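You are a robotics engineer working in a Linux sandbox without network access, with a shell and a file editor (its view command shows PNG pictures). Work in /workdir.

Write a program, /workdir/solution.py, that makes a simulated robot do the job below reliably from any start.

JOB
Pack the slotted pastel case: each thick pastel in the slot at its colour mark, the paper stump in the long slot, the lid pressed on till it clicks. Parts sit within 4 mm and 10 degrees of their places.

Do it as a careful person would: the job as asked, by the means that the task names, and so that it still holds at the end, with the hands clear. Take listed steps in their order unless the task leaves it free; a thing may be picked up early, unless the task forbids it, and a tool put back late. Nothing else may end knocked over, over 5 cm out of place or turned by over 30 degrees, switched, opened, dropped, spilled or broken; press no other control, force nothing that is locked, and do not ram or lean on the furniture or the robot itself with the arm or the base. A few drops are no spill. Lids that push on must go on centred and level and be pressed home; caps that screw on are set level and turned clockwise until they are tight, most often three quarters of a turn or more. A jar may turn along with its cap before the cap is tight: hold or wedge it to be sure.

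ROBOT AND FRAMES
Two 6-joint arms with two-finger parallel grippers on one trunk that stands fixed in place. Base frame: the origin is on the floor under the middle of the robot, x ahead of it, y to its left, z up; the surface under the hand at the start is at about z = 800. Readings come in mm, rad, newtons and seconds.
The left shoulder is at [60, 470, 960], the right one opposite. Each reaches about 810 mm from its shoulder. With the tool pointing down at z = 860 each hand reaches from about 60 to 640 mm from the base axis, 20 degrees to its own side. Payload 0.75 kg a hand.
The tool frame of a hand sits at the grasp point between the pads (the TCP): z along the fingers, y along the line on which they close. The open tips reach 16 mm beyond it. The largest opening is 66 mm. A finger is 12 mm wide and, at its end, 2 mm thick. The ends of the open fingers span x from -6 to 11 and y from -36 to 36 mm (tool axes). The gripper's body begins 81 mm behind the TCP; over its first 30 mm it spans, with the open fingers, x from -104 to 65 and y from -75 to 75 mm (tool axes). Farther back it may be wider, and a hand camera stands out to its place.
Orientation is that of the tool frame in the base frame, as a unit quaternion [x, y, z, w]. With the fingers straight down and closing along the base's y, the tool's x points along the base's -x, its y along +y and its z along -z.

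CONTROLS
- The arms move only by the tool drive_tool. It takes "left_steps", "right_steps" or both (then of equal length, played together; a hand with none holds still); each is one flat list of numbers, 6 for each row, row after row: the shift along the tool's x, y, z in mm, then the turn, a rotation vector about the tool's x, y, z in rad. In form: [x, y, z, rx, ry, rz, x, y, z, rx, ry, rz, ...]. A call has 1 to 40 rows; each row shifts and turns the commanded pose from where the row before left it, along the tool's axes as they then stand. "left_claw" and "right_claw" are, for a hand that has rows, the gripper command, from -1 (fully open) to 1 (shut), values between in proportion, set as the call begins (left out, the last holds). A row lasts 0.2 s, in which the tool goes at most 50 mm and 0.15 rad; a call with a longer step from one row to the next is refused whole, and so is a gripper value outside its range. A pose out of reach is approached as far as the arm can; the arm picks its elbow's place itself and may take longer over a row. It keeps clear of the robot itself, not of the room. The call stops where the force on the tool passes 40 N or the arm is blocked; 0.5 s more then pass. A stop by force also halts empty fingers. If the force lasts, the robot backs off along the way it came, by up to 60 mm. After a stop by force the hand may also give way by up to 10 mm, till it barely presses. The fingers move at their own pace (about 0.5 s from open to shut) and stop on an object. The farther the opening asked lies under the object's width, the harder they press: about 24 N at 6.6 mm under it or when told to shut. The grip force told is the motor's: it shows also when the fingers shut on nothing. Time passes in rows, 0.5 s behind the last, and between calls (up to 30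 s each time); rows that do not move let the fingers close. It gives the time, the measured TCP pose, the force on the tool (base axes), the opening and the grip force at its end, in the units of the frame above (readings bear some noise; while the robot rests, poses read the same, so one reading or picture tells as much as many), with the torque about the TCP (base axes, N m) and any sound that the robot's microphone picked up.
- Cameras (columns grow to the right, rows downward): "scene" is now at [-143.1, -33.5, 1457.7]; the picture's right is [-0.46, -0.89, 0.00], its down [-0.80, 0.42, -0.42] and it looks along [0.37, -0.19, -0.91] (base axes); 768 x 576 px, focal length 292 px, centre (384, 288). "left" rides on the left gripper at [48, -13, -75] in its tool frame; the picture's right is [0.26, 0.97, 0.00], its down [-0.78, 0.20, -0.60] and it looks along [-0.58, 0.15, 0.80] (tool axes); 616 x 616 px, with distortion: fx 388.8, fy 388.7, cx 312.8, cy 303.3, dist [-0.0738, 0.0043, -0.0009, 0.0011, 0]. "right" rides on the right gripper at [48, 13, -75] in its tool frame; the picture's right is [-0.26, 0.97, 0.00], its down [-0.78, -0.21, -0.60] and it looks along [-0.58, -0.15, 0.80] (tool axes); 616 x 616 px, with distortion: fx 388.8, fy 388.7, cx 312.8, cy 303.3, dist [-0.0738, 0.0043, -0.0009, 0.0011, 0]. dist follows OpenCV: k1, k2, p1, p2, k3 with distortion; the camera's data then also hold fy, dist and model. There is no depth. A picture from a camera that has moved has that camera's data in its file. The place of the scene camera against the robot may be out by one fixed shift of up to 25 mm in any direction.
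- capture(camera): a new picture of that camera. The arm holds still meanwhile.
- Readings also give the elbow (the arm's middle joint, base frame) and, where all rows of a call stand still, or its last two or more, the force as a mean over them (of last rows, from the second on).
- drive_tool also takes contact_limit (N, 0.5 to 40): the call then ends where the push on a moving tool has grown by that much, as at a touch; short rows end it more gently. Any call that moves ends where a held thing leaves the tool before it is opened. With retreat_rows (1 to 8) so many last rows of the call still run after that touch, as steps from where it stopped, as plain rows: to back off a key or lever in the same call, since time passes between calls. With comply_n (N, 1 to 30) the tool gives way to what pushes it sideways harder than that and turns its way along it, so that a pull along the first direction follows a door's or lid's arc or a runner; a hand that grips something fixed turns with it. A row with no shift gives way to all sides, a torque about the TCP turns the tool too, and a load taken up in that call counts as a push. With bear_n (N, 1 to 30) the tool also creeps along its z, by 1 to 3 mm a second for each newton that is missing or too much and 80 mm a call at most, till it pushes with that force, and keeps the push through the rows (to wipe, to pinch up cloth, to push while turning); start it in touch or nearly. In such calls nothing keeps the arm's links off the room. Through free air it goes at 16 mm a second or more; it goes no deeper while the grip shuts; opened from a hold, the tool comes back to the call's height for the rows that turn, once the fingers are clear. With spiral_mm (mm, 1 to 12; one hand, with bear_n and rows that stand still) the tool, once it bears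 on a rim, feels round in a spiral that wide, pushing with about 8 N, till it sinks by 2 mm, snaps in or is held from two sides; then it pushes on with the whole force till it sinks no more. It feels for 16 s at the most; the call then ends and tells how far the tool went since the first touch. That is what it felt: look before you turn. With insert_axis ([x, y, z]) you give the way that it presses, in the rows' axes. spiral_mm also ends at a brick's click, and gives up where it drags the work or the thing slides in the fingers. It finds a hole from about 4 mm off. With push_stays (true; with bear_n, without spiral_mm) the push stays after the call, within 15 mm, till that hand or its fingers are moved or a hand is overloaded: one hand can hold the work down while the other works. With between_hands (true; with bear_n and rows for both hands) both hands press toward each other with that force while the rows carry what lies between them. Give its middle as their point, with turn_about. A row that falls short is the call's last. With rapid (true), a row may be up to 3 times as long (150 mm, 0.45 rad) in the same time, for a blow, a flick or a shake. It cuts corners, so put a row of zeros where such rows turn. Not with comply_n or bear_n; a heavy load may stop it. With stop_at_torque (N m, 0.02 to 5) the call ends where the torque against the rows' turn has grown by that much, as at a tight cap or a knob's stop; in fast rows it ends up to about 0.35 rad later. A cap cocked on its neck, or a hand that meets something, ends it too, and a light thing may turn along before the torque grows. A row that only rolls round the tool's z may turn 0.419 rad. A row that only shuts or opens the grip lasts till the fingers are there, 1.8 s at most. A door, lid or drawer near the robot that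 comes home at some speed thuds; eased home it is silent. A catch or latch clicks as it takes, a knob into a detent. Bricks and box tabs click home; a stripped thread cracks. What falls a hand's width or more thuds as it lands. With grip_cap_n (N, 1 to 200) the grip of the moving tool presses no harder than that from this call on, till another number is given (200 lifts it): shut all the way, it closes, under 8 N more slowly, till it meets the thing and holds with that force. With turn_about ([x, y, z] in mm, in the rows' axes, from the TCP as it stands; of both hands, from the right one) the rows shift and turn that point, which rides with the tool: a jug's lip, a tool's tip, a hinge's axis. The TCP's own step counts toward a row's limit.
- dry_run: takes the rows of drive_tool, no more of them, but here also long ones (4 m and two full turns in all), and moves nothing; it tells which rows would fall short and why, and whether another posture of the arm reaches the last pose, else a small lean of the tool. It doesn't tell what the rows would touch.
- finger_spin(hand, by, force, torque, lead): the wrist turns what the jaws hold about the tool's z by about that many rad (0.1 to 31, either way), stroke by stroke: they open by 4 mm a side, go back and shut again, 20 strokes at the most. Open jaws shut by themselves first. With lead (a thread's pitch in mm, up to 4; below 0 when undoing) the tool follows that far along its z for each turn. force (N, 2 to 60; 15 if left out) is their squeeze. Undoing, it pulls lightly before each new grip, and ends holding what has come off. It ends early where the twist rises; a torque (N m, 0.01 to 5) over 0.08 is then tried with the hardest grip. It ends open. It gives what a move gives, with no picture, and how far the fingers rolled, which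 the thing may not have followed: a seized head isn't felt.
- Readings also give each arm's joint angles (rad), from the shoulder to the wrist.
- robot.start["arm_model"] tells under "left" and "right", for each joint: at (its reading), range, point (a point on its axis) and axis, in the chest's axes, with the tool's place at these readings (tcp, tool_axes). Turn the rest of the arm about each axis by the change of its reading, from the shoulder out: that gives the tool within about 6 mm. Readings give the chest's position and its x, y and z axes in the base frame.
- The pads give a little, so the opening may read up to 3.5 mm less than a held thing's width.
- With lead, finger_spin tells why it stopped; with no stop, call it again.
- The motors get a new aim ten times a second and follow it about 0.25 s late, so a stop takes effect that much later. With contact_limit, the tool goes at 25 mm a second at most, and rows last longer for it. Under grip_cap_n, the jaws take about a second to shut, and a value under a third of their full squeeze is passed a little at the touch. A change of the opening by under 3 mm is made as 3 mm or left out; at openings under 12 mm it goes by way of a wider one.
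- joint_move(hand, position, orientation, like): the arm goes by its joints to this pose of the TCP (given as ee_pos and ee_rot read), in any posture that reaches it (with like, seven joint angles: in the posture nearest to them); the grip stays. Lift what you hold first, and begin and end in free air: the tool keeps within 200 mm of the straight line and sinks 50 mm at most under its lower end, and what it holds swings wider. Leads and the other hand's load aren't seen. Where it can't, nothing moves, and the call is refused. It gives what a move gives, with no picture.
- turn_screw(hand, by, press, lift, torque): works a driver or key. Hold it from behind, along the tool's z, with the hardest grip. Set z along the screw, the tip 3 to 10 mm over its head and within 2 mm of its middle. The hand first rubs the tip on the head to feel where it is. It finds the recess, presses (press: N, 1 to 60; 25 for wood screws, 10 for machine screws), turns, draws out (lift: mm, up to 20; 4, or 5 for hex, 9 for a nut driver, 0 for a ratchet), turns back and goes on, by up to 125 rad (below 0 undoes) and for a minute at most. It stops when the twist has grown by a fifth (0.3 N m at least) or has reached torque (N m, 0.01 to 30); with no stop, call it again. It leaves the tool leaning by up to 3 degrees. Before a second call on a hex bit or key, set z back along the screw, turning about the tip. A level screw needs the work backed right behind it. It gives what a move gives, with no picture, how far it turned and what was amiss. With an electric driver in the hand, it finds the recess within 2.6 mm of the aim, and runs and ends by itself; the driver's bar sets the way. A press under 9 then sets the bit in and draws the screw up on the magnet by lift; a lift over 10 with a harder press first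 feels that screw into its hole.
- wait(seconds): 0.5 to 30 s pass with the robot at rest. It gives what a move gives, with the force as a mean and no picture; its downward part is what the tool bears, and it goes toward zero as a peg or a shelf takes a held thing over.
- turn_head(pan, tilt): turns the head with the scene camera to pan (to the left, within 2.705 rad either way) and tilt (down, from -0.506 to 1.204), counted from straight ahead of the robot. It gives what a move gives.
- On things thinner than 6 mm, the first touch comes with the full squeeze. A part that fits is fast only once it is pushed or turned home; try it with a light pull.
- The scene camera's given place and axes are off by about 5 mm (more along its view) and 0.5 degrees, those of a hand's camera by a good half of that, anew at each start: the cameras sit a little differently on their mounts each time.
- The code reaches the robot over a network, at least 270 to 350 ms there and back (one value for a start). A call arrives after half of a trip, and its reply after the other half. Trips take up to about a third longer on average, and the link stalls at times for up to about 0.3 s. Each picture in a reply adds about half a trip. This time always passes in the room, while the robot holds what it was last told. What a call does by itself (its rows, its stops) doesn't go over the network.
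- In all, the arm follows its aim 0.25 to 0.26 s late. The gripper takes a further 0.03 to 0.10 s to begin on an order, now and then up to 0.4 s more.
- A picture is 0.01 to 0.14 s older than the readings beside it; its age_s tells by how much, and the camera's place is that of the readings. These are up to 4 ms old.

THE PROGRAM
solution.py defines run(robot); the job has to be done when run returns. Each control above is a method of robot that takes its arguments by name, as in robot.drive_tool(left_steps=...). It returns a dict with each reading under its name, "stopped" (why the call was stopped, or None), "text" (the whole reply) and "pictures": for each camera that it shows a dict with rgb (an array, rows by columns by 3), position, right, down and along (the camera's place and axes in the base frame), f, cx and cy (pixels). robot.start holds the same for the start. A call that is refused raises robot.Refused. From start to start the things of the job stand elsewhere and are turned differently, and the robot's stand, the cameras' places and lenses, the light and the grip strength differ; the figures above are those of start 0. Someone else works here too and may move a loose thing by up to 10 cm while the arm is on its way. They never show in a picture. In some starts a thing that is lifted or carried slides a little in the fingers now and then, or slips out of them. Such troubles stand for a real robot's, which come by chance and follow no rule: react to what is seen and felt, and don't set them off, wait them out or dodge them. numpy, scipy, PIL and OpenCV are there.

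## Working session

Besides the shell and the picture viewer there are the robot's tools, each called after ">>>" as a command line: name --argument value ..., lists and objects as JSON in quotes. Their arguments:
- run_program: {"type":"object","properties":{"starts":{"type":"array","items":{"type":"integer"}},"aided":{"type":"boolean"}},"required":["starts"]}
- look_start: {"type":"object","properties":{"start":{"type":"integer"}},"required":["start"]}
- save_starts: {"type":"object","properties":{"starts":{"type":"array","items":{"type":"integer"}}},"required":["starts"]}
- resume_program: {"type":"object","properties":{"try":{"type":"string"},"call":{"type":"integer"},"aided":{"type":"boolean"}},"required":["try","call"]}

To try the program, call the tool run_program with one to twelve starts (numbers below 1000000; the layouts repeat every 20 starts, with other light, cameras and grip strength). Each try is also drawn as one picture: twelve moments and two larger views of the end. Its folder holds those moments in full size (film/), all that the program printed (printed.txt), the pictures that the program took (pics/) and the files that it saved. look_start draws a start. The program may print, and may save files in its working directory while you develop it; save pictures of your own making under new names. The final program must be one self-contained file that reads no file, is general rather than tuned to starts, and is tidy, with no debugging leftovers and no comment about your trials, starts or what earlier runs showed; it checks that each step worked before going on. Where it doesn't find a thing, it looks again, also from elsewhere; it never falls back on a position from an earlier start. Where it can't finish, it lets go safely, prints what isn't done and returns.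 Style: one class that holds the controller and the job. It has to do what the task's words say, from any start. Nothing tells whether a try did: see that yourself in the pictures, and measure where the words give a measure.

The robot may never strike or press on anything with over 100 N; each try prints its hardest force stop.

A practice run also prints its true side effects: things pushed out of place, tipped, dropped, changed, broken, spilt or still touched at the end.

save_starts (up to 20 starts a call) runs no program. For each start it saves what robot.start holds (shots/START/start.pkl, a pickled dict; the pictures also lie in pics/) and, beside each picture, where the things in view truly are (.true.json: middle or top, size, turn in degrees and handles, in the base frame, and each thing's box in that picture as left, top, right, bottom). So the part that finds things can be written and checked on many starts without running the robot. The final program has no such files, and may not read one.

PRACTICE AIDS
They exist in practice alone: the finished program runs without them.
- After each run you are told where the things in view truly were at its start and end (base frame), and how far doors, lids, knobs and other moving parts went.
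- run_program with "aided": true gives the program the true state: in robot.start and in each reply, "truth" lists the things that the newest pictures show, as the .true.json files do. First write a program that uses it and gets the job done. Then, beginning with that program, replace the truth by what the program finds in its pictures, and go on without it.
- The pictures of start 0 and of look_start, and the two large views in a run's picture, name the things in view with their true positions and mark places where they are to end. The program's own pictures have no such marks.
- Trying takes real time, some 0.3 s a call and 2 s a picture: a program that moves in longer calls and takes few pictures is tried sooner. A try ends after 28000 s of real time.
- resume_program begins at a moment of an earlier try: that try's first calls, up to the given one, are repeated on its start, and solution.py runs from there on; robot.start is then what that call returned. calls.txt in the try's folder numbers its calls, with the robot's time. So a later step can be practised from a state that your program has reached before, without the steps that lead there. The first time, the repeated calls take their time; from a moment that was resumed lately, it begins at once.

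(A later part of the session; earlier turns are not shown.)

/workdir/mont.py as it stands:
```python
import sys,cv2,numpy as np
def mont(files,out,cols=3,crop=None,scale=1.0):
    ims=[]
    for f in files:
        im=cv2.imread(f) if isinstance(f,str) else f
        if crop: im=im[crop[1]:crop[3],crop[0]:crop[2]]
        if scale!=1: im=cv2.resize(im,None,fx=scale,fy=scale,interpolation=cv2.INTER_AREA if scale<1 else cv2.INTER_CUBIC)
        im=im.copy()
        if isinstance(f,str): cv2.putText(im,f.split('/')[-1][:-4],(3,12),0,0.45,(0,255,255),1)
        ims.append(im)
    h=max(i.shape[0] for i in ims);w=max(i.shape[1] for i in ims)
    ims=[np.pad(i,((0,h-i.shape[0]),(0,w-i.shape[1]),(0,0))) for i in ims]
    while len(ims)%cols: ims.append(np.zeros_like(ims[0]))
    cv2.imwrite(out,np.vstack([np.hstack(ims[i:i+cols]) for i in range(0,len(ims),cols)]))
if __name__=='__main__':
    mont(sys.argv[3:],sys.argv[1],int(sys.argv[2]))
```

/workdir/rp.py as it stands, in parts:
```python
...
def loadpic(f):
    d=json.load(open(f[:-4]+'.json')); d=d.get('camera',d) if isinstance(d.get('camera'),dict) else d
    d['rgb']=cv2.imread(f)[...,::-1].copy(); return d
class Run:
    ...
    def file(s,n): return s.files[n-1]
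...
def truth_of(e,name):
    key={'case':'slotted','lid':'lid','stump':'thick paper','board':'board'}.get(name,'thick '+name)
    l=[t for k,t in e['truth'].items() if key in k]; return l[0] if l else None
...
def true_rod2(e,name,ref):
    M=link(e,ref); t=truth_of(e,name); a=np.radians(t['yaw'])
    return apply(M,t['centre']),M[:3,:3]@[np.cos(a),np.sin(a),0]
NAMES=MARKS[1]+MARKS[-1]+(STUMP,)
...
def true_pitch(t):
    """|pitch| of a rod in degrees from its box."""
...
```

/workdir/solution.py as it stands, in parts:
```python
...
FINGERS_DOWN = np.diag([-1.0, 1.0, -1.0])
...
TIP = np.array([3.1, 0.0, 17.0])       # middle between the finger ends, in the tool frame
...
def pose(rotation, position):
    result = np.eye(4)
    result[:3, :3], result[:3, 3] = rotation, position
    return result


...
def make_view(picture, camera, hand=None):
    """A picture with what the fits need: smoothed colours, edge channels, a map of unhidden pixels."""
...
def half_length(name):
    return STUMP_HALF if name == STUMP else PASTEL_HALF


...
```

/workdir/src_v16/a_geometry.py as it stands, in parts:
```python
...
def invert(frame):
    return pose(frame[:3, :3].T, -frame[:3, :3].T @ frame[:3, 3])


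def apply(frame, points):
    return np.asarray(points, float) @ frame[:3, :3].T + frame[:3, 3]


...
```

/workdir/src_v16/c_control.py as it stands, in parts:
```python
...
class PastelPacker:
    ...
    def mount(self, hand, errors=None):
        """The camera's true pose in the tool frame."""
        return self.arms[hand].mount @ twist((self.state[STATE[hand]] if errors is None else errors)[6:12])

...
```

```bash
cd /workdir && cat src/d_rods.py src/y_dev.py src/z_final.py src/z_run.py
```

```text
    # ------------------------------------------------------------ planning grips

    def heights(self, points, but=None, margin=1.2):
        """How high the known things, save one rod, stand under some points."""
        def over(name, half, middle=0.0):
            return self.over(name, points, half, middle, margin)

        levels = [RIB_Z * over("board", BOARD_HALF), FOAM_Z * over("case", CASE_HALF),
                  LIP_Z * (over("case", LIP_HALF) & ~self.over("case", points, CASE_INNER, margin=-margin)),
                  LABEL_Z * over("case", (np.ptp(LABEL_X) / 2, LABEL_HALF), np.mean(LABEL_X)),
                  LID_Z * over("lid", CASE_HALF), HANDLE_Z * over("lid", HANDLE_HALF)]
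        for rod in self.rods:
            if rod is not but:
                along, across, _ = ((points - rod.centre) @ frame_along(unit(rod.axis * [1, 1, 0]))).T
                bulge = np.sqrt(np.maximum((RADIUS + margin) ** 2 - across ** 2, 0))
                top = rod.centre[2] - self.table + along * rod.axis[2] + bulge
                levels.append(top * (abs(along) < rod.half + margin) * (bulge > 0))
        return self.table + np.max(levels, 0)

    def clearance(self, tool, opening, but):
        """How far the fingers stay above everything while they close from an opening on a rod."""
        points = apply(tool, np.vstack([finger_points(side, width, (0, 3, 6, 10, 15, 22, 32))
                                        for side in (-1, 1) for width in (opening, opening - 14)]))
        return (points[:, 2] - self.heights(points, but)).min()

    def stance(self, hand, rod, grip, spot, openings, clearance, most_lift):
        """The best way to have a gripped rod at a spot: the tool's pose, raised clear of what lies about."""
        best = None
        for sign, roll in product((1, -1), (0, -0.13, 0.13, -0.26, 0.26, -0.39, 0.39)):
            tool = tool_for(grip, spot.centre, sign * spot.axis, roll)
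            yaw, body = heading(sign * spot.axis), apply(tool, BODY)
            stretch = max(self.stretch(hand, tool), self.stretch(hand, shifted(tool, 30 * Z)))
            if abs(yaw) > 1.9 or stretch > MAX_STRETCH or body[:, 2].min() < self.table + 40:
                continue
            strain = ((roll / 0.2) ** 2 + (yaw / 1.6) ** 4 + (max(stretch - 560, 0) / 25) ** 2
                      + 1.5 * max(stretch - EASY_STRETCH - 2, 0)
                      + (max(body[:, 0].max() - self.far_limit, 0) / 10) ** 2)
            for opening in openings:
                if best and strain + (openings[0] - opening) / 3 > best.cost:
                    break
                lift = max(0.0, clearance - self.clearance(tool, opening, rod))
                cost = strain + (openings[0] - opening) / 3 + lift / 2 + 8 * max(lift - most_lift, 0)
                if best is None or cost < best.cost:
                    best = SimpleNamespace(cost=cost, tool=shifted(tool, lift * Z), opening=opening, lift=lift)
        return best

    def picking(self, hand, rod, grip):
        return self.stance(hand, rod, grip, rod, (30, 26, 22), PICK_CLEARANCE, 3.5)

    def placing(self, hand, rod, grip, place):
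        spot = self.berth(place)
        spot.centre = spot.centre + Z
        return self.stance(hand, rod, grip, spot, (24,), DROP_CLEARANCE, 9.0)

    def plan(self, rod, place):
        """Which hand takes a rod and which lays it down, and with what grips."""
        shifts = (STUMP_GRIP, PASS_OFFSET) if rod.name == STUMP else (0, -PASS_OFFSET, PASS_OFFSET)
        picks, drops = [], []
        for hand, shift, pitch in product(HANDS, shifts, PITCHES):
            strain, grip = (pitch / 0.4) ** 2 * (1 if pitch > 0 else 4), make_grip(shift, pitch)
            for options, way in ((picks, self.picking(hand, rod, grip)), (drops, self.placing(hand, rod, grip, place))):
                if way:
                    options.append(SimpleNamespace(hand=hand, grip=grip, shift=shift, pitch=pitch, lift=way.lift,
                                                   cost=way.cost + strain))

        def cost(pick, drop):
            if rod.name == STUMP and drop.shift != STUMP_GRIP:
                return np.inf
            if pick.hand == drop.hand:
                same = (pick.shift, pick.pitch) == (drop.shift, drop.pitch)
                return pick.cost + drop.cost + abs(pick.shift) / 10 if same else np.inf
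            apart = pick.shift * drop.shift < 0 and (pick.pitch - drop.pitch) * pick.shift <= 0
            return pick.cost + drop.cost + 2.5 if apart else np.inf

        best = min(product(picks, drops), key=lambda pair: cost(*pair), default=None)
        if best is None or cost(*best) == np.inf:
            raise Setback(f"the {title(rod.name)} or its place is out of reach")
        return best

    def meeting(self, grips):
        """Where a rod is to change hands, each leaning to its own side with its wrist well bent."""
        best = None
        for aside, yaw, dip in sorted(product((0, -1, 1), (0, -1, 1), (0, 1, 2)), key=np.linalg.norm):
            cost = np.linalg.norm((aside, yaw, dip))
            if best and cost > best.cost:
                break
            spot, axis = np.array([PASS_X, 70.0 * aside, 0.0]), turn(0.3 * yaw * Z) @ turn(0.25 * dip * Y) @ X
            tools = {hand: tool_for(grip, spot, axis, -SIDE[hand] * PASS_ROLL) for hand, grip in grips.items()}
            rise = self.table + max(PASS_HEIGHT, *(45 - apply(tool, BODY)[:, 2].min() for tool in tools.values()))
            for hand, tool in tools.items():
                rows = self.route(hand, [shifted(tool, rise * Z)], 200)
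                cost += (max(0.65 - rows[:, 4].min(), 0) / 0.1) ** 2 + (max(abs(rows[:, 3]).max() - 1.8, 0) / 0.2) ** 2
            if best is None or cost < best.cost:
                best = SimpleNamespace(cost=cost, spot=spot + rise * Z, axis=axis)
        return best.spot, best.axis

    # ------------------------------------------------------------ seeing a rod close by

    def aim_at(self, hand, rod):
        """Correct the place of a lying rod by a look from just above it; returns how far it was out, if it shows."""
        views, before = [self.look(hand, "board", "case")], rod.centre
        if rod.support in views[0].missing:
            return self.confirm(hand, rod.support)
        seen = self.fit_lying(views, rod.half, rod.centre, rod.axis)
        tone = self.tone(views, seen)
        if seen.likeness < 0.21 or (tone is not None and wrong_hue(tone, rod.name)):
            return None
        self.lay(rod, seen.centre, seen.axis)
        return np.linalg.norm(rod.centre - before)

    def aim_at_held(self, hand, rod, views):
        """Correct the place of a rod that the other hand holds out, by one more look."""
        views.append(self.look(hand, "board", "case"))
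        seen = fit_rod(sights_of(views), rod.half, rod.centre, rod.axis, (2.5, 2, 2, 1.2 / rod.half, 1.2 / rod.half))
        self.follow(OTHER[hand])
        return seen

    def measure_grip(self, hand, *names):
        """See how the rod sits in the fingers; returns the view."""
        arm, view = self.arms[hand], self.look(hand, *names)
        seen = fit_held_rod(view, pose(FINGERS_DOWN, 0) @ self.mount(hand), arm.load.half,
                            FINGERS_DOWN @ arm.grip.centre, FINGERS_DOWN @ arm.grip.axis)
        arm.grip = SimpleNamespace(centre=FINGERS_DOWN @ seen.centre, axis=FINGERS_DOWN @ seen.axis)
        self.follow(hand)
        return view

    # ------------------------------------------------------------ handling the rods

    def holding(self, hand):
        return 12 < self.opening(hand) < 20

    def follow(self, hand):
        """Check that a hand still has its rod, and note where that is now."""
        self.place_loads()
        if not self.holding(hand):
            raise Setback(f"the {title(self.arms[hand].load.name)} slipped out of the {hand} hand")

    def reach(self, hand, tool, speed=10.0, **options):
        self.move(hand, tool, speed=speed, **options)
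        self.settle(hand, tool)

    def close_on(self, hand, rod, seen):
        """Shut the fingers on a rod, which centres it between them."""
        self.set_fingers(hand, 0, grip_cap_n=GRIP_FORCE)
        if not self.holding(hand):
            raise Setback(f"the {hand} hand missed the {title(rod.name)}")
        arm, local = self.arms[hand], invert(self.tool(hand))
        axis = local[:3, :3] @ seen.axis
        arm.load = rod
        arm.grip = SimpleNamespace(centre=apply(local, seen.centre) * [1, 0, 1],
                                   axis=unit(axis * [1, 0, 1]) * -np.sign(axis[0]))

    def straddle(self, hand, way):
        """Bring the fingers close round a lying rod, past the ribs beside it, and then as deep as they can go."""
        for rise in (0, 2, 4):
            tool = shifted(way.tool, rise * Z)
            self.reach(hand, tool)
            if way.opening > 24:
                self.set_fingers(hand, 21, grip_cap_n=GRIP_FORCE)
            if self.opening(hand) < 24:
                break
            self.set_fingers(hand, 31)
        self.move(hand, shifted(tool, -SINK * Z))

    def let_go(self, hand, opening):
        """Open the fingers and draw them back.  If hemmed in they ease off and rise, so as to lift nothing."""
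        for rise in (3, 5, 8, 12):
            self.set_fingers(hand, opening)
            if self.opening(hand) > opening - 4:
                break
            self.set_fingers(hand, max(self.opening(hand) - 4, 0))
            self.move(hand, backed(self.tool(hand), rise), speed=4)
        self.arms[hand].grip = self.arms[hand].load = None
        self.move(hand, backed(self.tool(hand), HOVER + 5), speed=12)

    def carry(self, hand, goal):
        self.travel(hand, goal, height=CARRY_HEIGHT, speed=22)
        self.follow(hand)

    def pick(self, hand, rod, grip):
        def approach():
            way = self.picking(hand, rod, grip)
            if not way:
                raise Setback(f"the {title(rod.name)} has got out of reach")
            return way

        self.park(OTHER[hand])
        error = np.inf
        for look, back in enumerate((HOVER, 22, 28, 22)):
            self.travel(hand, backed(approach().tool, back), height=CARRY_HEIGHT, opening=46)
            error = self.aim_at(hand, rod) or error
            if look and error < 4:
                break
        if error == np.inf and all(np.linalg.norm(rod.centre - spot) > 6 for spot in self.doubts):
            self.doubts.append(rod.centre)
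            raise Setback(f"the {title(rod.name)} is not where it was")
        way = approach()
        self.move(hand, backed(way.tool, 20), opening=way.opening, speed=12)
        self.straddle(hand, way)
        self.misses.append(rod.centre)
        self.close_on(hand, rod, rod)
        self.misses.pop()
        self.move(hand, shifted(way.tool, HOVER * Z), speed=12)
        self.measure_grip(hand)

    def pass_over(self, giver, shift, pitch):
        """Hand a rod to the other hand, low over the table; that takes it on the side of the shift."""
        taker, arm, views = OTHER[giver], self.arms[giver], []
        rod = arm.load
        spot, axis = self.meeting({giver: arm.grip, taker: make_grip(shift, pitch, PASS_DEPTH)})
        self.carry(giver, tool_for(arm.grip, spot, axis, -SIDE[giver] * PASS_ROLL))
        self.measure_grip(giver, "case")
        side, held = np.sign(shift), (TIP - arm.grip.centre) @ arm.grip.axis
        shift = side * max(side * shift, side * held + 2 * PASS_OFFSET)
        if abs(shift) > min(rod.half - 5.5, STUMP_BODY - 5):
            raise Setback(f"the {title(rod.name)} has slid too far to be handed over")
        grip, seen = make_grip(shift, pitch, PASS_DEPTH), rod

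        def goal():
            return tool_for(grip, seen.centre, seen.axis * np.sign(seen.axis[0]), -SIDE[taker] * PASS_ROLL)

        self.travel(taker, backed(goal(), HOVER + 10), opening=46)
        seen = self.aim_at_held(taker, rod, views)
        self.move(taker, backed(goal(), 20), opening=38, speed=12)
        seen = self.aim_at_held(taker, rod, views)
        self.reach(taker, goal())
        self.close_on(taker, rod, seen)
        self.let_go(giver, 30)
        self.park(giver)

    def line_up(self, hand, place, height):
        """Hold the rod over a place until a look shows it to be there; returns the way to lay it down."""
        arm, thing, confirmed = self.arms[hand], place[0], False
        way = self.placing(hand, arm.load, arm.grip, place)
        for _ in range(5):
            if not way:
                break
            hover = shifted(way.tool, height * Z)
            self.carry(hand, hover)
            if thing not in self.measure_grip(hand, thing).fits and not confirmed:
                self.confirm(hand, thing)
                confirmed, hover = True, self.tool(hand)
            way = self.placing(hand, arm.load, arm.grip, place)
            if way and np.linalg.norm((way.tool - hover)[:2, 3]) < 6:
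                return way
        raise Setback(f"the {title(arm.load.name)} could not be brought over its place")

    def put(self, hand, place):
        """Lay the rod that a hand holds in a slot or groove."""
        rod = self.arms[hand].load
        self.park(OTHER[hand])
        self.line_up(hand, place, 25)
        way = self.line_up(hand, place, 12)
        self.settle(hand, shifted(way.tool, 12 * Z), within=1.2)
        self.reach(hand, way.tool, speed=6)
        self.follow(hand)
        self.let_go(hand, way.opening)
        berth = self.berth(place)
        self.lay(rod, berth.centre, berth.axis)

    def free_grooves(self, rod):
        """The grooves of the board that a rod could be laid in, the nearest first."""
        grooves = [place for place in GROOVES if (place[1][1] == 0) == (rod.name == STUMP) and self.vacant(place, rod)]
        return sorted(grooves, key=lambda place: np.linalg.norm(self.berth(place).centre - rod.centre))

    def end_grips(self, rod):
        """Ways to take a pastel by its ends and lay it in a groove: cost, hand, groove and the two tool poses."""
        def crosswise(spot):
            return SimpleNamespace(centre=spot.centre, axis=unit(np.cross(Z, spot.axis)))

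        for hand, place, shift, pitch in product(HANDS, self.free_grooves(rod)[:3], (0, -2.5, 2.5),
                                                 np.radians((0, -15, 15, 30))):
            start, end = (self.stance(hand, rod, make_grip(shift, pitch), crosswise(spot), (62,), PICK_CLEARANCE, 3.5)
                          for spot in (rod, self.berth(place)))
            if start and end and start.lift < 4:
                yield start.cost + end.cost + abs(shift) / 2 + (pitch / 0.4) ** 2, hand, place, start.tool, end.tool

    def shift_by_ends(self, rod):
        """Move a pastel that leaves the fingers no room beside it into a groove, if it can be had by its ends."""
        best = min(self.end_grips(rod), key=lambda way: way[0], default=None)
        if best is None:
            return
        _, hand, place, start, end = best
        self.park(OTHER[hand])
        self.travel(hand, backed(start, HOVER), height=CARRY_HEIGHT, opening=62)
        self.look(hand, "board", "case")
        self.reach(hand, start)
        self.set_fingers(hand, 0, grip_cap_n=GRIP_FORCE)
        held = abs(self.opening(hand) - 2 * PASTEL_HALF) < 5
        if held:
            self.move(hand, shifted(start, HOVER * Z), speed=12)
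            self.travel(hand, shifted(end, 20 * Z), height=CARRY_HEIGHT, speed=22)
            self.look(hand, "board")
            self.reach(hand, shifted(end, Z), speed=6)
        self.let_go(hand, 58)
        if not held:
            raise Setback(f"the {hand} hand missed the ends of the {title(rod.name)}")
        self.lay(rod, self.berth(place).centre, self.berth(place).axis)

    def transfer(self, rod, place):
        """Take a rod to a slot or groove, and check that it lies in its slot."""
        pick, drop = self.plan(rod, place)
        if pick.lift > 4.5 and rod.name != STUMP:
            self.shift_by_ends(rod)
            pick, drop = self.plan(rod, place)
        self.pick(pick.hand, rod, pick.grip)
        if drop.hand != pick.hand:
            self.pass_over(pick.hand, drop.shift, drop.pitch)
        self.put(drop.hand, place)
        if place[0] == "case":
            self.set_fingers(drop.hand, FULL_OPENING)
            if not self.check_slot(drop.hand, [self.look(drop.hand, "case")], rod.name, expected=True):
                raise Setback(f"the {title(rod.name)} does not seem to lie in its slot")
            self.note_packed(rod.name)

    def slide(self, rod):
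        """Take a rod that lies at one end of its slot lightly by its sides, and draw it to the middle."""
        def approach(hand, pitch):
            way = self.stance(hand, rod, make_grip(0, pitch), rod, (28, 24), SLIDE_CLEARANCE, 9.0)
            return way and SimpleNamespace(**vars(way), hand=hand, pitch=pitch)

        ways = filter(None, (approach(hand, pitch) for hand, pitch in product(HANDS, PITCHES)))
        way = min(ways, key=lambda way: way.cost + (way.pitch / 0.3) ** 2 + 3 * (way.hand == "left"), default=None)
        if way is None:
            return
        hand = way.hand
        self.park(OTHER[hand])
        self.travel(hand, backed(way.tool, 25), height=CARRY_HEIGHT, opening=FULL_OPENING)
        way = not self.look(hand, "case").missing and approach(hand, way.pitch)
        if not way:
            raise Setback("the case is not where it was")
        self.move(hand, backed(way.tool, 14), opening=way.opening, speed=8)
        self.reach(hand, way.tool, speed=6)
        self.set_fingers(hand, 0, grip_cap_n=SLIDE_FORCE)
        if self.holding(hand):
            middle = shifted(self.tool(hand), -np.clip(rod.offset, -PASTEL_PLAY, PASTEL_PLAY) * rod.axis)
            self.move(hand, middle)
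            self.settle(hand, middle, within=0.5, tries=3)
        self.let_go(hand, way.opening)

# ======== development only
import pickle, time, traceback
np.set_printoptions(suppress=True, linewidth=200, precision=1)
def plain(r): return {k:v for k,v in vars(r).items()}
class Dev(PastelPacker):
    def __init__(s, robot):
        s.log=[]; s.events=[]; s.tag=None; s.settles=[]; s.npic=0; s.ncall=0; s.truth={}; s.t0=time.process_time()
        cap=robot.capture; drv=robot.drive_tool
        class R:
            start=robot.start; Refused=robot.Refused
            def capture(_, camera):
                r=cap(camera=camera); s.npic+=1; s.note_truth(r); return r
            def drive_tool(_, **k):
                r=drv(**k); s.note_truth(r); s.ncall+=1
                if r['stopped']: print('!!',s.npic,r['stopped'][:110])
                if r.get('heard'): s.ev('heard',r['heard'])
                return r
            def __getattr__(_, n): return getattr(robot,n)
        s.note_truth(robot.start)
        super().__init__(R())
    def ev(s,*a): s.events.append(f"[{s.npic} t{s.reading['clock']:.0f}] "+' '.join(str(x) for x in a))
    def note_truth(s,r):
        for t in r.get('truth',[]): s.truth[t['name']]=t
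    def look(s,hand,*names,**kw):
        import sys
        stack=[]; f=sys._getframe(1)
        while f and f.f_code.co_name!='run': stack.append(f.f_code.co_name); f=f.f_back
        kind=[k for k in ('slide','examine','check_slot','survey','inspect','confirm','locate','aim_at','aim_at_held','measure_grip','measure_lid','case_under_lid','take_lid','fetch_lid','shift_by_ends','transfer') if k in stack]
        kind=[k for k in stack if k in kind][:1]; tag=({'aim_at':'aim','aim_at_held':'pass','measure_grip':'grip','transfer':'seat'}.get(kind[0],kind[0]),) if kind else None
        if tag and tag[0] in('aim','pass','grip','seat'): tag+=(s.now,)
        v=super().look(hand,*names,**kw); v.n=s.npic
        s.log.append(dict(n=s.npic,hand=hand,camera=v.camera,tool=v.tool,joints=v.joints,opening=v.opening,state=s.state.copy(),spread=s.spread.copy(),truth=dict(s.truth),clock=s.reading['clock'],names=names,fits=list(v.fits),grips={h:s.arms[h].grip and plain(s.arms[h].grip) for h in HANDS},rods=[plain(r) for r in s.rods],tag=tag,tools={h:s.tool(h) for h in HANDS},widths={h:s.opening(h) for h in HANDS}))
        return v
    def accept(s,view,name,fit):
        old=s.state[STATE[name]].copy(); super().accept(view,name,fit); d=(s.state[STATE[name]]-old)*[1,1,57.3]
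        if s.far_limit<1e9 and abs(d).max()>2: s.ev('moved',name,d,fit.count,fit.shown)
    def transfer(s,rod,place): s.now=rod.name; s.ev('transfer',rod.name,place[0]); super().transfer(rod,place)
    def examine(s,rod):
        a=(rod.name,rod.centre,round(likeness_as(rod,rod.name),2)); super().examine(rod); s.ev('examine',*a,'->',round(likeness_as(rod,a[0]),2),round(merit(rod,a[0]),1),(rod.marks*100).round(),None if rod.tone is None else (rod.tone*100).round())
    def take_stock(s,yaw):
        super().take_stock(yaw); s.ev('stock',len(s.rods),[(r.name,round(float(r.likeness),2),round(float(colour_misfit(r.tone,r.name)),1)) for r in s.rods if not r.packed and hasattr(r,'likeness') and (r.likeness<.42 or colour_misfit(r.tone,r.name)>2.5)],len(s.packed()))
    def close_views(s,hand,point): s.cv=point; return super().close_views(hand,point)
    def set_fingers(s,hand,opening,**k):
        super().set_fingers(hand,opening,**k)
        if (opening==0 and not s.holding(hand)) or (opening>0 and abs(s.opening(hand)-opening)>3): s.ev('fingers',hand,opening,s.opening(hand))
    def shift_by_ends(s,rod): s.ev('by ends',rod.name); super().shift_by_ends(rod)
    def plan(s,rod,place):
        a,b=super().plan(rod,place); s.events[-1]+=f' {a.hand[0]}{b.hand[0]} lift {a.lift:.1f} {b.lift:.1f} pitch {np.degrees(a.pitch):.0f} {np.degrees(b.pitch):.0f}'; return a,b
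    def check_slot(s,hand,views,name,expected):
        n=s.npic; r=super().check_slot(hand,views,name,expected)
        if s.npic>n: s.ev('slot doubt',name,s.last_over,r)
        return r
    def aim_at(s,hand,rod):
        d=super().aim_at(hand,rod)
        if d is None or d>3: s.ev('aim',rod.name,d and round(d))
        return d
    def measure_grip(s,hand,*names):
        g=s.arms[hand].grip; v=super().measure_grip(hand,*names); h=s.arms[hand].grip; d=h.centre-g.centre; t=np.degrees(np.cross(g.axis,h.axis)[1])
        if abs(d).max()>3 or abs(t)>6: s.ev('slid',hand,d,round(t))
        return v
    def measure_lid(s):
        g=s.arms['right'].grip; super().measure_lid(); h=s.arms['right'].grip; s.ev('lid',h.centre-g.centre,np.degrees(np.cross(g.axis,h.axis)))
    def press_lid(s,shift):
        z=lambda: apply(s.tool('right'),s.arms['right'].grip.centre)-apply(s.lid_place('case'),LID_GRIP_Z*Z)
        a=z(); r=super().press_lid(shift); s.ev('press',shift,a,z(),s.reading['right_wrist_force']); return r
    def overhang(s,views,name):
        r=super().overhang(views,name); s.last_over=getattr(s,'last_over',[])[-1:]+[None if r is None else round(float(r),1)]; return r
    def fit_fingers(s,v):
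        r=super().fit_fingers(v)
        if not r: s.ev('fingers unclear',v.hand)
        return r
    def inspect(s,yaw=0.0):
        super().inspect(yaw); s.ev('offsets',' '.join(f'{r.name[:3]}{r.offset:+.1f}' for r in s.rods))
    def slide(s,rod):
        s.ev('slide',rod.name,rod.offset); super().slide(rod)
    def recover(s): s.ev('recover',s.opening('left'),s.opening('right')); super().recover()
    def save(s):
        pickle.dump((s.log,{k:v for k,v in s.robot.start.items() if k!='pictures'},s.settles),open('log.pkl','wb')); open('events.txt','w').write('\n'.join(s.events)+'\n')
        print('cpu',round(time.process_time()-s.t0),'pics',s.npic,'clock',round(s.reading['clock']))


def run(robot):
    PastelPacker(robot).do_job()
def run(robot):
    p=Dev(robot)
    try: p.do_job()
    except Exception: print(traceback.format_exc()[-500:])
    p.save()
```

```bash
cd /workdir && cat t109.py; echo ------; cat rp.py; echo ------; ls runs | tail -70; grep -l fit_held_rod t*.py
```

```text
from rp import *
import solution as S
r=Run('019_start223'); p=r.p; ims=[]
for n in range(90,94):
    e=r.e[n]; print(n,e['tag'],e['grips'][e['hand']],e['camera'][:3,3])
v0=r.view(92); cam=pose(FINGERS_DOWN,0)@p.mount('right')
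def run(f,c,a,draw=True):
    pic=loadpic(f); v=make_view(pic,None,'right'); v.free=v.clear
    s=fit_held_rod(v,cam,PASTEL_HALF,FINGERS_DOWN@c,FINGERS_DOWN@a)
    ev,sh=outline_evidence(v,cam,np.array([s.centre,FINGERS_DOWN@c]),np.array([s.axis,FINGERS_DOWN@a]),PASTEL_HALF,.5)
    print(f[-13:],c,'->',FINGERS_DOWN@s.centre,round(np.degrees(np.arcsin((FINGERS_DOWN@s.axis)[2]))),(ev*100).round().astype(int).tolist())
    im=canvas(v); draw_rod(im,v,cam,FINGERS_DOWN@c,FINGERS_DOWN@a,PASTEL_HALF,(255,255,0)); draw_rod(im,v,cam,s.centre,s.axis,PASTEL_HALF); ims.append(cv2.resize(im[20:360,150:430],None,fx=1.6,fy=1.6))
    return FINGERS_DOWN@s.centre,FINGERS_DOWN@s.axis
for sh in (11.5,14):
    g=make_grip(sh,0,7); c,a=g.centre,g.axis
    for n in (434,436,438): c,a=run(f'runs/018_start223/pics/{n}_right.png',c,a)
cv2.imwrite('pics/m.png',np.vstack([np.hstack(ims[:3]),np.hstack(ims[3:6])]))
------
import pickle,json,glob,os,sys,cv2,numpy as np
import solution as S
from solution import *
from mont import mont
def loadpic(f):
    d=json.load(open(f[:-4]+'.json')); d=d.get('camera',d) if isinstance(d.get('camera'),dict) else d
    d['rgb']=cv2.imread(f)[...,::-1].copy(); return d
class Run:
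    def __init__(s,name,new=True):
        s.dir=name if os.path.isdir(name) else sorted(glob.glob(f'runs/{name}*'))[-1]
        s.log,st=pickle.load(open(s.dir+('/log2.pkl' if new and os.path.exists(s.dir+'/log2.pkl') else '/log.pkl'),'rb'))[:2]
        st['pictures']={c:loadpic(f) for c in('left','right','scene') for f in glob.glob(f'{s.dir}/pics/000_{c}.png')}
        s.files=[f for f in sorted(glob.glob(s.dir+'/pics/*.png'),key=lambda f:int(os.path.basename(f).split('_')[0])) if not os.path.basename(f).startswith('000')]
        s.p=PastelPacker(SimpleNamespace(start=st)); s.e={e['n']:e for e in s.log}
    def file(s,n): return s.files[n-1]
    def view(s,n,before=False):
        e=s.e[n]; p=s.p
        src=e
        if before:
            i=s.log.index(e) if False else [k for k,x in enumerate(s.log) if x is e][0]
            src=s.log[i-1] if i else None
        if src: p.state,p.spread=src['state'].copy(),src['spread'].copy()
        v=make_view(loadpic(s.file(n)),None,e['hand']); v.joints=e['joints']; v.opening=e['opening']; v.fits={}; v.n=n
        p.hide_hand(v); p.place_camera(v); v.free=v.clear.copy(); v.near_free=cv2.dilate(v.clear,np.ones((25,25)))
        if not before: v.camera,v.tool=e['camera'],e['tool']
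        return v
def canvas(v,k=1):
    im=v.picture['rgb'][...,::-1].copy()
    return cv2.resize(im,None,fx=k,fy=k,interpolation=cv2.INTER_CUBIC) if k!=1 else im
def dots(im,px,col=(0,255,0),k=1):
    for q in px: cv2.circle(im,tuple(np.round((np.clip(q,-999,9999)+.5)*k-.5).astype(int).tolist()),1,col,-1)
def draw_model(im,v,frame,edges,col=(0,255,0),k=1):
    cam=invert(frame)@v.camera
    dots(im,project(v.picture,apply(invert(cam),edges(cam[:3,3]).points)),col,k)
def truth_of(e,name):
    key={'case':'slotted','lid':'lid','stump':'thick paper','board':'board'}.get(name,'thick '+name)
    l=[t for k,t in e['truth'].items() if key in k]; return l[0] if l else None
def link(e,ref):
    b=truth_of(e,ref); x,y,yw=e['state'][STATE[ref]]; yaw=np.radians(b['yaw'])
    if np.cos(yaw-yw)<0: yaw+=np.pi
    return pose(turn(yw*Z),[x,y,e['state'][33]])@invert(pose(turn(yaw*Z),[*b['centre'][:2],800]))
def true_rod2(e,name,ref):
    M=link(e,ref); t=truth_of(e,name); a=np.radians(t['yaw'])
    return apply(M,t['centre']),M[:3,:3]@[np.cos(a),np.sin(a),0]
NAMES=MARKS[1]+MARKS[-1]+(STUMP,)
def half_of(n): return STUMP_HALF if n==STUMP else PASTEL_HALF
def draw_rod(im,v,cam,c,a,half,col=(0,255,0),k=1):
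    P,_=rod_outline(cam[:3,3],c[None],a[None],half); dots(im,project(v.picture,apply(invert(cam),P.reshape(-1,3))),col,k)
np.set_printoptions(precision=1,suppress=True,linewidth=200)
class Replay(PastelPacker):
    """Runs the filter again over the pictures of a try."""
    def __init__(s,name,last=999):
        s.r=r=Run(name,False); s.k=0; s.last=last; s.out=[]
        def capture(camera):
            s.k+=1; return {'pictures':{camera:loadpic(r.file(s.k))}}
        super().__init__(SimpleNamespace(start=r.p.robot.start,capture=capture))
    def travel(s,*a,**k): pass
    def park(s,*a): pass
    def joints(s,hand,read=None): return s.r.e[s.k]['joints']
    def opening(s,hand): e=s.r.e[s.k]; return e['opening'] if hand==e['hand'] else 16
    def tool(s,hand): return s.r.e[s.k]['tools'][hand]
    def look(s,hand,*names):
        assert s.r.e[s.k+1]['hand']==hand
        s.rods=[SimpleNamespace(**dict(x,support=None)) for x in s.r.e[s.k+1]['rods']]
        before=s.state.copy(); v=super().look(hand,*names); e=v.e=s.r.e[s.k]; v.n=s.k
        v.state=s.state.copy(); v.before=before
        v.jump={}
        for n in v.fits:
            def tip(st,tool): x,y,yaw=st[STATE[n]]; return turn(yaw*Z)@apply(invert(pose(turn(yaw*Z),[x,y,st[33]])),apply(tool,TIP))
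            v.jump[n]=tip(s.state,v.tool)-tip(before,s.forward(hand,v.joints+before[STATE[hand]][:6]))
        s.out.append(v if e['tag'] in(('survey',),('inspect',)) else SimpleNamespace(**{k:x for k,x in vars(v).items() if k not in('rgb','channels','tones','clear','free','near_free','picture')})); return v
    def play(s,stop=None):
        done=set()
        for e in s.r.log:
            if e['n']>s.last: break
            s.k=e['n']-1; h=e['hand']
            if e['tag'] or e['names']: s.look(h,*e['names'])
            elif h not in done:
                if s.fit_fingers(s.look(h)): done.add(h)
            else:
                name='board' if h=='left' else 'lid' if abs(e['state'][30])>1 else 'case'
                if name in done: continue
                s.state[STATE[name]]=e['state'][STATE[name]]; v=s.look(h); fit=s.search(v,name)
                if fit and fit.sides>=3: s.accept(v,name,fit); done.add(name)
        if len(done)<5: print('not found',done)
        return s
def recache(name):
    """Writes log2.pkl: the log with cameras and states from the present filter."""
    s=Replay(name).play(); by={v.n:v for v in s.out}; log=[]
    for e in s.r.log:
        if e['n'] in by: v=by[e['n']]; log.append(dict(e,camera=v.camera,tool=v.tool,state=v.state,fits=list(v.fits)))
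    st={k:v for k,v in s.robot.start.items() if k!='pictures'}
    pickle.dump((log,st),open(s.r.dir+'/log2.pkl','wb'))
def true_pitch(t):
    """|pitch| of a rod in degrees from its box."""
    L,W,H=t['size']; L,W,H=(46.6,16.6,16.2) if L<60 else (128,16.2,16.2)
    if 'foot_top_z' not in t: return 0.
    h=np.ptp(t['foot_top_z']); ct=np.cos(np.radians(t.get('tilt',0))); ps=np.radians(np.arange(0,40,.25))
    ps=ps[np.cos(ps)>=abs(ct)-1e-9]; cr=np.clip(abs(ct)/np.cos(ps),0,1)
    hs=L*np.sin(ps)+(W*np.sqrt(1-cr**2)+H*cr)*np.cos(ps)
    return float(np.degrees(ps[np.argmin(abs(hs-h))]))
------
011_start111
011_start112
011_start114
011_start117
012_start120
012_start122
012_start124
012_start125
012_start131
012_start132
012_start134
012_start137
013_start141
013_start143
013_start147
013_start148
013_start149
013_start150
013_start153
013_start155
013_start156
013_start158
013_start159
014_start141
014_start149
014_start156
014_start162
014_start163
014_start167
014_start168
014_start170
014_start172
014_start174
015_start149
015_start163
015_start170
015_start174
016_start181
016_start183
016_start189
016_start192
016_start194
016_start196
017_start196
017_start200
017_start202
017_start204
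017_start205
017_start206
017_start207
017_start208
017_start211
017_start215
017_start217
017_start218
018_start221
018_start223
018_start229
018_start230
018_start231
018_start232
018_start233
018_start234
018_start236
018_start239
018_start240
018_start247
019_start223
019_start230
019_start236
t109.py
t52.py
t58.py
```

```bash
cd /workdir && cat t58.py; echo -----; cat t52.py; du -sh runs; df -h . | tail -1; for d in runs/01[3-9]*; do if [ -f $d/events.txt ]; then grep -H slid $d/events.txt | grep -v slide; fi; done | wc -l
```

```text
from rp import *
import sys
ims=[]
for name in sys.argv[1:]:
    r=Run(name); L=r.log; p=r.p
    es=[e for e in L if e['tag'] and e['tag'][0] in('grip','seat') and e['tag'][1]=='stump'][-3:]
    for e in es:
        v=r.view(e['n']); h=e['hand']; im=canvas(v); gr=e['grips'][h]
        c,a=true_rod2(e,'stump','case'); draw_rod(im,v,v.camera,c,a,STUMP_HALF,(255,0,255))
        if gr:
            s=fit_held_rod(v,pose(FINGERS_DOWN,0)@p.mount(h),STUMP_HALF,FINGERS_DOWN@gr['centre'],FINGERS_DOWN@gr['axis'])
            draw_rod(im,v,pose(FINGERS_DOWN,0)@p.mount(h),s.centre,s.axis,STUMP_HALF,(0,255,0))
        ims.append(im[:,100:520])
cv2.imwrite('/tmp/m.png',np.vstack([np.hstack(ims[j:j+3]) for j in range(0,len(ims),3)]))
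-----
from rp import *
import sys
R=[]
for name in sys.argv[1:]:
    r=Run(name); L=r.log; p=r.p; rows=[]
    for i,e in enumerate(L):
        if e['tag'] and e['tag'][0]=='seat':
            nm=e['tag'][1]; g=L[i-1]; h=g['hand']
            if g['tag'][0]!='grip': continue
            nxt=L[i-1]
            p.state=g['state']; b=p.berth(SLOTS[nm]); f=frame_along(b.axis)
            gr=e0=g['grips'][h]
            # grip as used after this look is in the next entry only if still held: refit
            v=r.view(g['n']); s=fit_held_rod(v,pose(FINGERS_DOWN,0)@p.mount(h),half_length(nm),FINGERS_DOWN@gr['centre'],FINGERS_DOWN@gr['axis'])
            c=FINGERS_DOWN@s.centre; a=FINGERS_DOWN@s.axis
            est=(apply(g['tool'],c)-b.centre)@f; tr=(true_rod2(g,nm,'case')[0]-b.centre)@f
            p.state=e['state']; b=p.berth(SLOTS[nm]); fin=(true_rod2(e,nm,'case')[0]-b.centre)@f
            sg=np.sign(f[0,0]); shift=(TIP-c)@a
            rows.append([SLOTS[nm][1][0],*(tr-est),*fin,shift,np.degrees(np.arcsin(a[2])),sg,nm==STUMP,h=='left'])
            print(name[-3:],nm[:5].ljust(5),h[0],'true-est',tr-est,'final',fin,'shift %.0f pitch %.0f'%(shift,np.degrees(np.arcsin(a[2]))),sg)
9.3G	runs
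/dev/vda        252G   11G   71G  14% /
32
```

```bash
cd /workdir && cat > t110.py <<'EOF'
"""dataset of held-rod views with the truth in the tool frame"""
from rp import *
out=[]
for d in sorted(glob.glob('runs/01[3-9]_*')):
    if not os.path.exists(d+'/log.pkl'): continue
    try: r=Run(d,False)
    except Exception as ex: print(d,ex); continue
    p=r.p; L=r.log
    for i,e in enumerate(L):
        if not(e['tag'] and e['tag'][0]=='grip'): continue
        h=e['hand']; nm=e['tag'][1]; g=e['grips'][h]
        if not g or not e['truth'] or truth_of(e,nm) is None or not 12<e['opening']<20: continue
        p.state=e['state']
        ref='case' if ('case' in e['fits'] or h=='right') else 'board'
        try: c,a=true_rod2(e,nm,ref)
        except Exception: continue
        T=invert(e['tool']); tc=apply(T,c)
        nxt=next((x['grips'][h] for x in L[i+1:i+2] if x['grips'][h]),None)
        out.append(dict(run=d[5:],n=e['n'],file=r.file(e['n']),hand=h,name=nm,mount=p.mount(h),centre=g['centre'],axis=g['axis'],true=tc,pitch=true_pitch(truth_of(e,nm)),opening=e['opening'],fits=e['fits'],after=nxt,tool=e['tool']))
pickle.dump(out,open('held.pkl','wb')); print(len(out))
EOF
OMP_NUM_THREADS=1 timeout 500 python3 t110.py
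python3 - <<'EOF'
import pickle,numpy as np
np.set_printoptions(precision=1,suppress=True,linewidth=200)
D=pickle.load(open('/workdir/held.pkl','rb'))
al=np.array([(d['true']-d['centre'])@d['axis'] for d in D])
print(np.percentile(abs(al),[50,75,90,95,99]))
for nm in sorted({d['name'] for d in D}):
    m=np.array([d['name']==nm for d in D]); print(nm,m.sum(),np.percentile(abs(al[m]),[50,90,99]),(abs(al[m])>3.5).sum())
for d,a in zip(D,al):
    if abs(a)>3.5: print(d['run'],d['n'],d['name'],d['hand'],d['fits'],'true-prior',round(a,1),'true-after',None if not d['after'] else round((d['true']-d['after']['centre'])@d['after']['axis'],1),d['true'])
EOF
```

```text
2112
[ 0.8  1.3  2.   2.9 69.2]
black 168 [0.9 2.9 6.4] 8
blue 166 [0.8 1.7 2.8] 2
brown 153 [0.6 1.5 2.6] 1
cream 162 [ 0.9  7.5 83.1] 20
grey 186 [ 0.9  3.3 97.8] 19
orange 145 [0.6 1.5 2.6] 0
pink 149 [0.8 1.9 3.8] 2
purple 166 [0.6 1.4 2.2] 0
red 146 [0.7 1.4 2.4] 1
stump 155 [0.8 2.5 7. ] 9
teal 171 [0.6 1.6 2.9] 1
white 189 [ 1.   2.7 79.5] 13
yellow 156 [0.8 2.3 3.3] 1
013_start141 582 black right [] true-prior 5.4 true-after 3.1 [-13.5  -1.3  14.2]
013_start149 34 white right ['case'] true-prior -3.6 true-after -4.3 [-10.    0.4  13.2]
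013_start149 35 white right ['case'] true-prior -3.6 true-after None [-10.6   0.8  13.7]
013_start149 162 stump left [] true-prior 6.8 true-after 6.1 [ 7.9  0.  13.9]
013_start149 163 stump left ['case'] true-prior 5.1 true-after 3.8 [ 9.   0.3 14. ]
013_start153 130 black right ['case'] true-prior 3.7 true-after None [ 2.1  0.2 15.8]
013_start153 150 cream right ['case'] true-prior -3.9 true-after -0.7 [ 6.4  0.4 10.3]
013_start153 168 pink right ['case'] true-prior -4.2 true-after -0.5 [21.5  0.5  9.1]
013_start153 247 stump left ['case'] true-prior -4.3 true-after -4.8 [19.  -0.6 11.4]
013_start155 52 teal right ['case'] true-prior -3.5 true-after -0.6 [19.9 -0.3  8.8]
013_start155 87 yellow left [] true-prior -4.0 true-after -1.8 [-3.  -0.2 14.4]
013_start156 38 grey left [] true-prior 71.8 true-after 75.5 [-43.7 116.7  79.4]
013_start156 39 grey left ['case'] true-prior 12.4 true-after 14.3 [-20.9 290.4 -13.7]
013_start156 40 grey left ['case'] true-prior 11.7 true-after None [-26.  290.1 -29.2]
013_start156 86 cream left [] true-prior 27.6 true-after 25.2 [ -17.3 -294.1   46.5]
013_start156 87 cream left ['case'] true-prior 83.2 true-after 84.2 [-72.2 -39.1  58. ]
013_start156 88 cream left ['case'] true-prior 81.3 true-after None [-71.8 -39.3  46.3]
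013_start156 137 stump left [] true-prior 7.3 true-after 6.4 [ 8.4 -0.7 13.6]
013_start156 138 stump left ['case'] true-prior 6.4 true-after 5.9 [ 8.5  1.2 12.1]
013_start159 79 black right ['case'] true-prior -3.5 true-after 0.3 [17.4  0.5  8.9]
014_start149 164 stump left [] true-prior 6.6 true-after 3.8 [ 8.8 -0.  13.2]
014_start149 197 grey left [] true-prior 88.8 true-after 88.6 [-67.9 -27.6  73.6]
014_start149 198 grey left [] true-prior 71.3 true-after 70.4 [ -56.6 -148.9   54.2]
014_start149 200 grey left [] true-prior 71.0 true-after 69.6 [ -54.5 -149.1   61.3]
014_start149 201 grey left [] true-prior 68.0 true-after 68.1 [ -56.6 -145.9   50.6]
014_start149 203 grey left [] true-prior 69.4 true-after None [ -58.  -145.1   50.4]
014_start149 206 cream right [] true-prior -55.8 true-after -55.4 [ 57.7 155.5  16.5]
014_start149 207 cream right ['case'] true-prior 22.3 true-after 22.1 [ -9.4 116.   56.4]
014_start149 208 cream right ['case'] true-prior 15.7 true-after None [ -1.  113.   57.4]
014_start149 215 grey left [] true-prior -13.5 true-after -11.2 [  30.8 -115.6   38.5]
014_start149 216 grey left ['case'] true-prior 75.6 true-after 69.7 [-38.  -29.1 118. ]
014_start149 219 grey right ['case'] true-prior -79.9 true-after -78.4 [72.7 37.5  1.3]
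014_start149 220 grey right ['case'] true-prior -80.2 true-after None [67.9 35.6 -8.8]
014_start156 147 stump left [] true-prior -3.7 true-after -3.9 [16.8  1.2 11.6]
014_start162 78 blue right [] true-prior 3.8 true-after 3.9 [ 0.4 -0.1 15.1]
014_start163 95 cream left [] true-prior 10.0 true-after 0.6 [ 5.  -1.1 12.5]
014_start163 150 red left [] true-prior 3.6 true-after 2.9 [-11.6   3.3  11.8]
014_start167 93 cream left [] true-prior 7.8 true-after 0.9 [-4.1  1.  13.7]
014_start168 37 white left [] true-prior 75.6 true-after 74.6 [-71.5  78.4  47.4]
014_start168 38 white left ['case'] true-prior 26.4 true-after 26.3 [-24.3 204.3  48.1]
014_start168 39 white left ['case'] true-prior 23.8 true-after None [-22.  202.6  32.3]
014_start168 82 cream left [] true-prior -20.9 true-after -22.0 [  25.3 -197.1   41.5]
014_start168 83 cream left ['case'] true-prior 83.4 true-after 84.1 [-80.    1.5  41.4]
014_start168 84 cream left ['case'] true-prior 83.1 true-after None [-79.    3.1  31.2]
014_start170 36 white left [] true-prior 158.7 true-after 160.9 [-142.4    3.6   51.3]
014_start170 37 white left ['case'] true-prior 107.8 true-after 108.2 [-89.8  34.2  43.2]
014_start170 40 white right ['case'] true-prior -7.2 true-after -4.5 [  9.6 145.6  52. ]
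014_start170 41 white right ['case'] true-prior -8.5 true-after None [  9.9 145.7  41.1]
014_start170 45 grey left [] true-prior 106.1 true-after 104.4 [-92.7  87.4  37.2]
014_start170 46 grey left ['case'] true-prior 27.0 true-after 26.3 [  -9.1  176.6 -128.8]
014_start170 49 grey right ['case'] true-prior -100.7 true-after -99.8 [ 95.  284.5  30.3]
014_start170 50 grey right ['case'] true-prior -97.3 true-after None [ 90.4 285.1  19.5]
014_start170 93 cream left [] true-prior 78.8 true-after 78.9 [ -62.3 -257.    41.1]
014_start170 94 cream left ['case'] true-prior 76.8 true-after 77.3 [-60.4   7.8  74.9]
014_start170 97 cream right ['case'] true-prior 82.3 true-after 82.6 [-92.9   2.1  41.9]
014_start170 98 cream right ['case'] true-prior 82.1 true-after None [-92.5   2.9  29.5]
014_start174 85 black right ['case'] true-prior -4.3 true-after -0.9 [16.5 -0.5 10.3]
014_start174 144 brown right ['case'] true-prior 3.9 true-after 1.0 [-13.7  -0.4  14.5]
015_start163 123 black right [] true-prior 8.4 true-after 8.7 [19.7 -0.1  9.1]
015_start163 125 black right ['case'] true-prior 9.3 true-after 8.7 [19.1  0.1  8.6]
015_start163 135 cream left [] true-prior 4.9 true-after 1.5 [ 9.8  1.1 14. ]
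015_start163 140 cream right ['case'] true-prior 4.2 true-after 4.4 [-15.5  -0.1  17. ]
015_start174 113 black right ['case'] true-prior -4.0 true-after 0.0 [19.9  0.3 10. ]
016_start181 86 black right ['case'] true-prior 4.2 true-after None [16.1 -0.2 11.4]
016_start183 44 white right ['case'] true-prior 3.8 true-after None [-7.7  0.2 18.6]
016_start183 55 grey right ['case'] true-prior 5.2 true-after 1.7 [-15.4   0.8  17.1]
016_start183 104 cream left [] true-prior 14.0 true-after 1.0 [ 1.3  0.1 13.5]
016_start192 36 white left [] true-prior -3.8 true-after 0.3 [-4.  -0.  13.2]
016_start194 113 pink right ['case'] true-prior -4.3 true-after -2.0 [19.2 -0.8  7.8]
017_start196 171 stump left [] true-prior 3.5 true-after 2.2 [13.3 -0.7 13.6]
017_start202 63 blue right [] true-prior 4.0 true-after 3.7 [-0.8 -0.1 14.7]
017_start204 99 cream right ['case'] true-prior 8.5 true-after 1.2 [-8.9 -0.1 10.7]
017_start207 36 white left [] true-prior -3.6 true-after -0.9 [ 7.3  0.5 13.2]
017_start215 36 white left [] true-prior -3.5 true-after 0.2 [-4.4 -0.4 14.3]
019_start223 52 grey right ['case'] true-prior 3.6 true-after 1.6 [-14.1   0.5  16. ]
019_start230 150 stump left [] true-prior 7.6 true-after 2.0 [ 8.4 -0.4 14.6]
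019_start236 48 grey left [] true-prior -3.8 true-after -3.9 [-3.1  0.8 20.3]
```

```bash
cd /workdir && cat > t111.py <<'EOF'
"""bench of the held-rod fit: natural priors and made-up slides"""
from rp import *
import solution as S, time, importlib
from multiprocessing import Pool
D=[d for d in pickle.load(open('held.pkl','rb')) if abs(d['true'][1])<4 and np.linalg.norm(d['true']-d['centre'])<18]
def mkview(d):
    v=make_view(loadpic(d['file']),None,d['hand']); v.free=v.clear; return v
def cam_of(d): return pose(FINGERS_DOWN,0)@d['mount']
def along(d,c): return float((c-d['true'])@d['axis'])
def one(a):
    d,fn,slides=a; f=getattr(importlib.import_module(fn[0]),fn[1]); v=mkview(d); cam=cam_of(d); out=[]
    good=d['after'] if d['after'] and abs(along(d,d['after']['centre']))<abs(along(d,d['centre']))-2 else d
    for s in slides:
        c,ax=(d['centre'],d['axis']) if s==0 else (good['centre']+s*good['axis'],good['axis'])
        if abs((TIP-c)@ax)>half_length(d['name'])-2: out.append((np.nan,np.nan)); continue
        r=f(v,cam,half_length(d['name']),FINGERS_DOWN@c,FINGERS_DOWN@ax)
        out.append((along(d,c),along(d,FINGERS_DOWN@r.centre)))
    return out
def bench(fn,names,per,slides=(0,-6,6,-11,11),verbose=True):
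    rng=np.random.default_rng(1); sel=[]
    for nm in names:
        l=[d for d in D if d['name']==nm]; k=len(l) if nm=='black' else per
        sel+=[l[i] for i in sorted(rng.permutation(len(l))[:k])]
    t=time.time()
    with Pool(2) as P: R=np.array(P.map(one,[(d,fn,slides) for d in sel],4))
    print(fn,'time',round(time.time()-t))
    for nm in names:
        m=np.array([d['name']==nm for d in sel]); r=R[m]; ok=abs(r[:,0,0])<3
        print(nm.ljust(7),m.sum(),'rms %.2f'%np.sqrt(np.mean(r[ok,0,1]**2)),'false',int((abs(r[ok,0,1])>3.5).sum()),'recover',' '.join('%+d:%.2f'%(s,np.mean(abs(r[:,k,1][~np.isnan(r[:,k,1])])<3)) for k,s in enumerate(slides) if s))
    if verbose:
        for d,r in zip(sel,R):
            if abs(r[0,1])>3.5: print('  ',d['run'],d['n'],d['name'],r[0])
    return sel,R
if __name__=='__main__':
    sel,R=bench(tuple(sys.argv[1].split('.')),sys.argv[3].split(',') if len(sys.argv)>3 else NAMES,int(sys.argv[2]))
    pickle.dump((sel,R),open('bench_%s.pkl'%sys.argv[1],'wb'))
EOF
OMP_NUM_THREADS=1 timeout 570 python3 t111.py solution.fit_held_rod 20
```

```text
(no output)
```

```bash
cd /workdir && pgrep -af t111; cat > t112.py <<'EOF'
from t111 import *
cv2.setNumThreads(1)
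t=time.time(); print(one((D[0],('solution','fit_held_rod'),(0,-6))),time.time()-t,len(D))
EOF
OMP_NUM_THREADS=1 timeout 100 python3 t112.py
```

```text
[(-1.0291813128405147, 0.520434869417418), (-7.0291813128405165, 0.32684740945764434)] 1.7602474689483643 2074
```

```bash
cd /workdir && sed -i 's/^import solution as S, time, importlib/import solution as S, time, importlib\ncv2.setNumThreads(1)/' t111.py && OMP_NUM_THREADS=1 timeout 200 python3 t109.py | cut -c1-220; cp solution.py sol_v16.py; (OMP_NUM_THREADS=1 nohup python3 -u t111.py sol_v16.fit_held_rod 10 > b_v16.txt 2>&1 &)
```

```text
90 ('pass', 'black') None [399.3 -77.3 954.2]
91 ('grip', 'black') {'centre': array([14.2, -0. , 10.5]), 'axis': array([-1., -0., -0.])} [ 497.5 -188.8  932.6]
92 ('grip', 'black') {'centre': array([14.2, -0.5, 10.9]), 'axis': array([-1.,  0.,  0.])} [ 497.5 -186.7  921.6]
93 ('seat', 'black') None [ 490.8 -189.3  943. ]
434_right.png [14.6  0.  10. ] -> [21.5  0.5 10.6] 2 [[41, 71, 62, 32, 44, 72, 74, 56, 67, 68, 38, 23], [23, 66, 39, 19, 10, 68, 45, 26, 26, 11, 24, 44]]
436_right.png [21.5  0.5 10.6] -> [27.1  0.7 10.5] 0 [[29, 70, 71, 24, 21, 72, 78, 43, 63, 70, 47, 17], [48, 75, 57, 14, 51, 63, 70, 53, 29, 4, 10, 19]]
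438_right.png [27.1  0.7 10.5] -> [28.6  0.6 10.9] 0 [[36, 76, 59, 33, 4, 63, 43, 50, 54, 64, 64, 7], [31, 76, 61, 11, 18, 63, 42, 39, 17, 31, 40, 10]]
434_right.png [17.1  0.  10. ] -> [21.4  0.6 10.4] 1 [[46, 74, 64, 31, 49, 74, 65, 59, 62, 49, 32, 24], [24, 57, 43, 11, 9, 57, 34, 21, 37, 28, 14, 20]]
436_right.png [21.4  0.6 10.4] -> [27.1  0.8 10.5] -1 [[29, 69, 70, 19, 21, 71, 77, 42, 62, 75, 48, 21], [48, 76, 45, 21, 54, 65, 70, 54, 23, 1, 13, 14]]
438_right.png [27.1  0.8 10.5] -> [28.4  0.7 10.6] -1 [[32, 75, 56, 20, 4, 60, 36, 51, 53, 59, 54, 4], [30, 77, 63, 9, 19, 63, 43, 38, 22, 41, 38, 13]]
```

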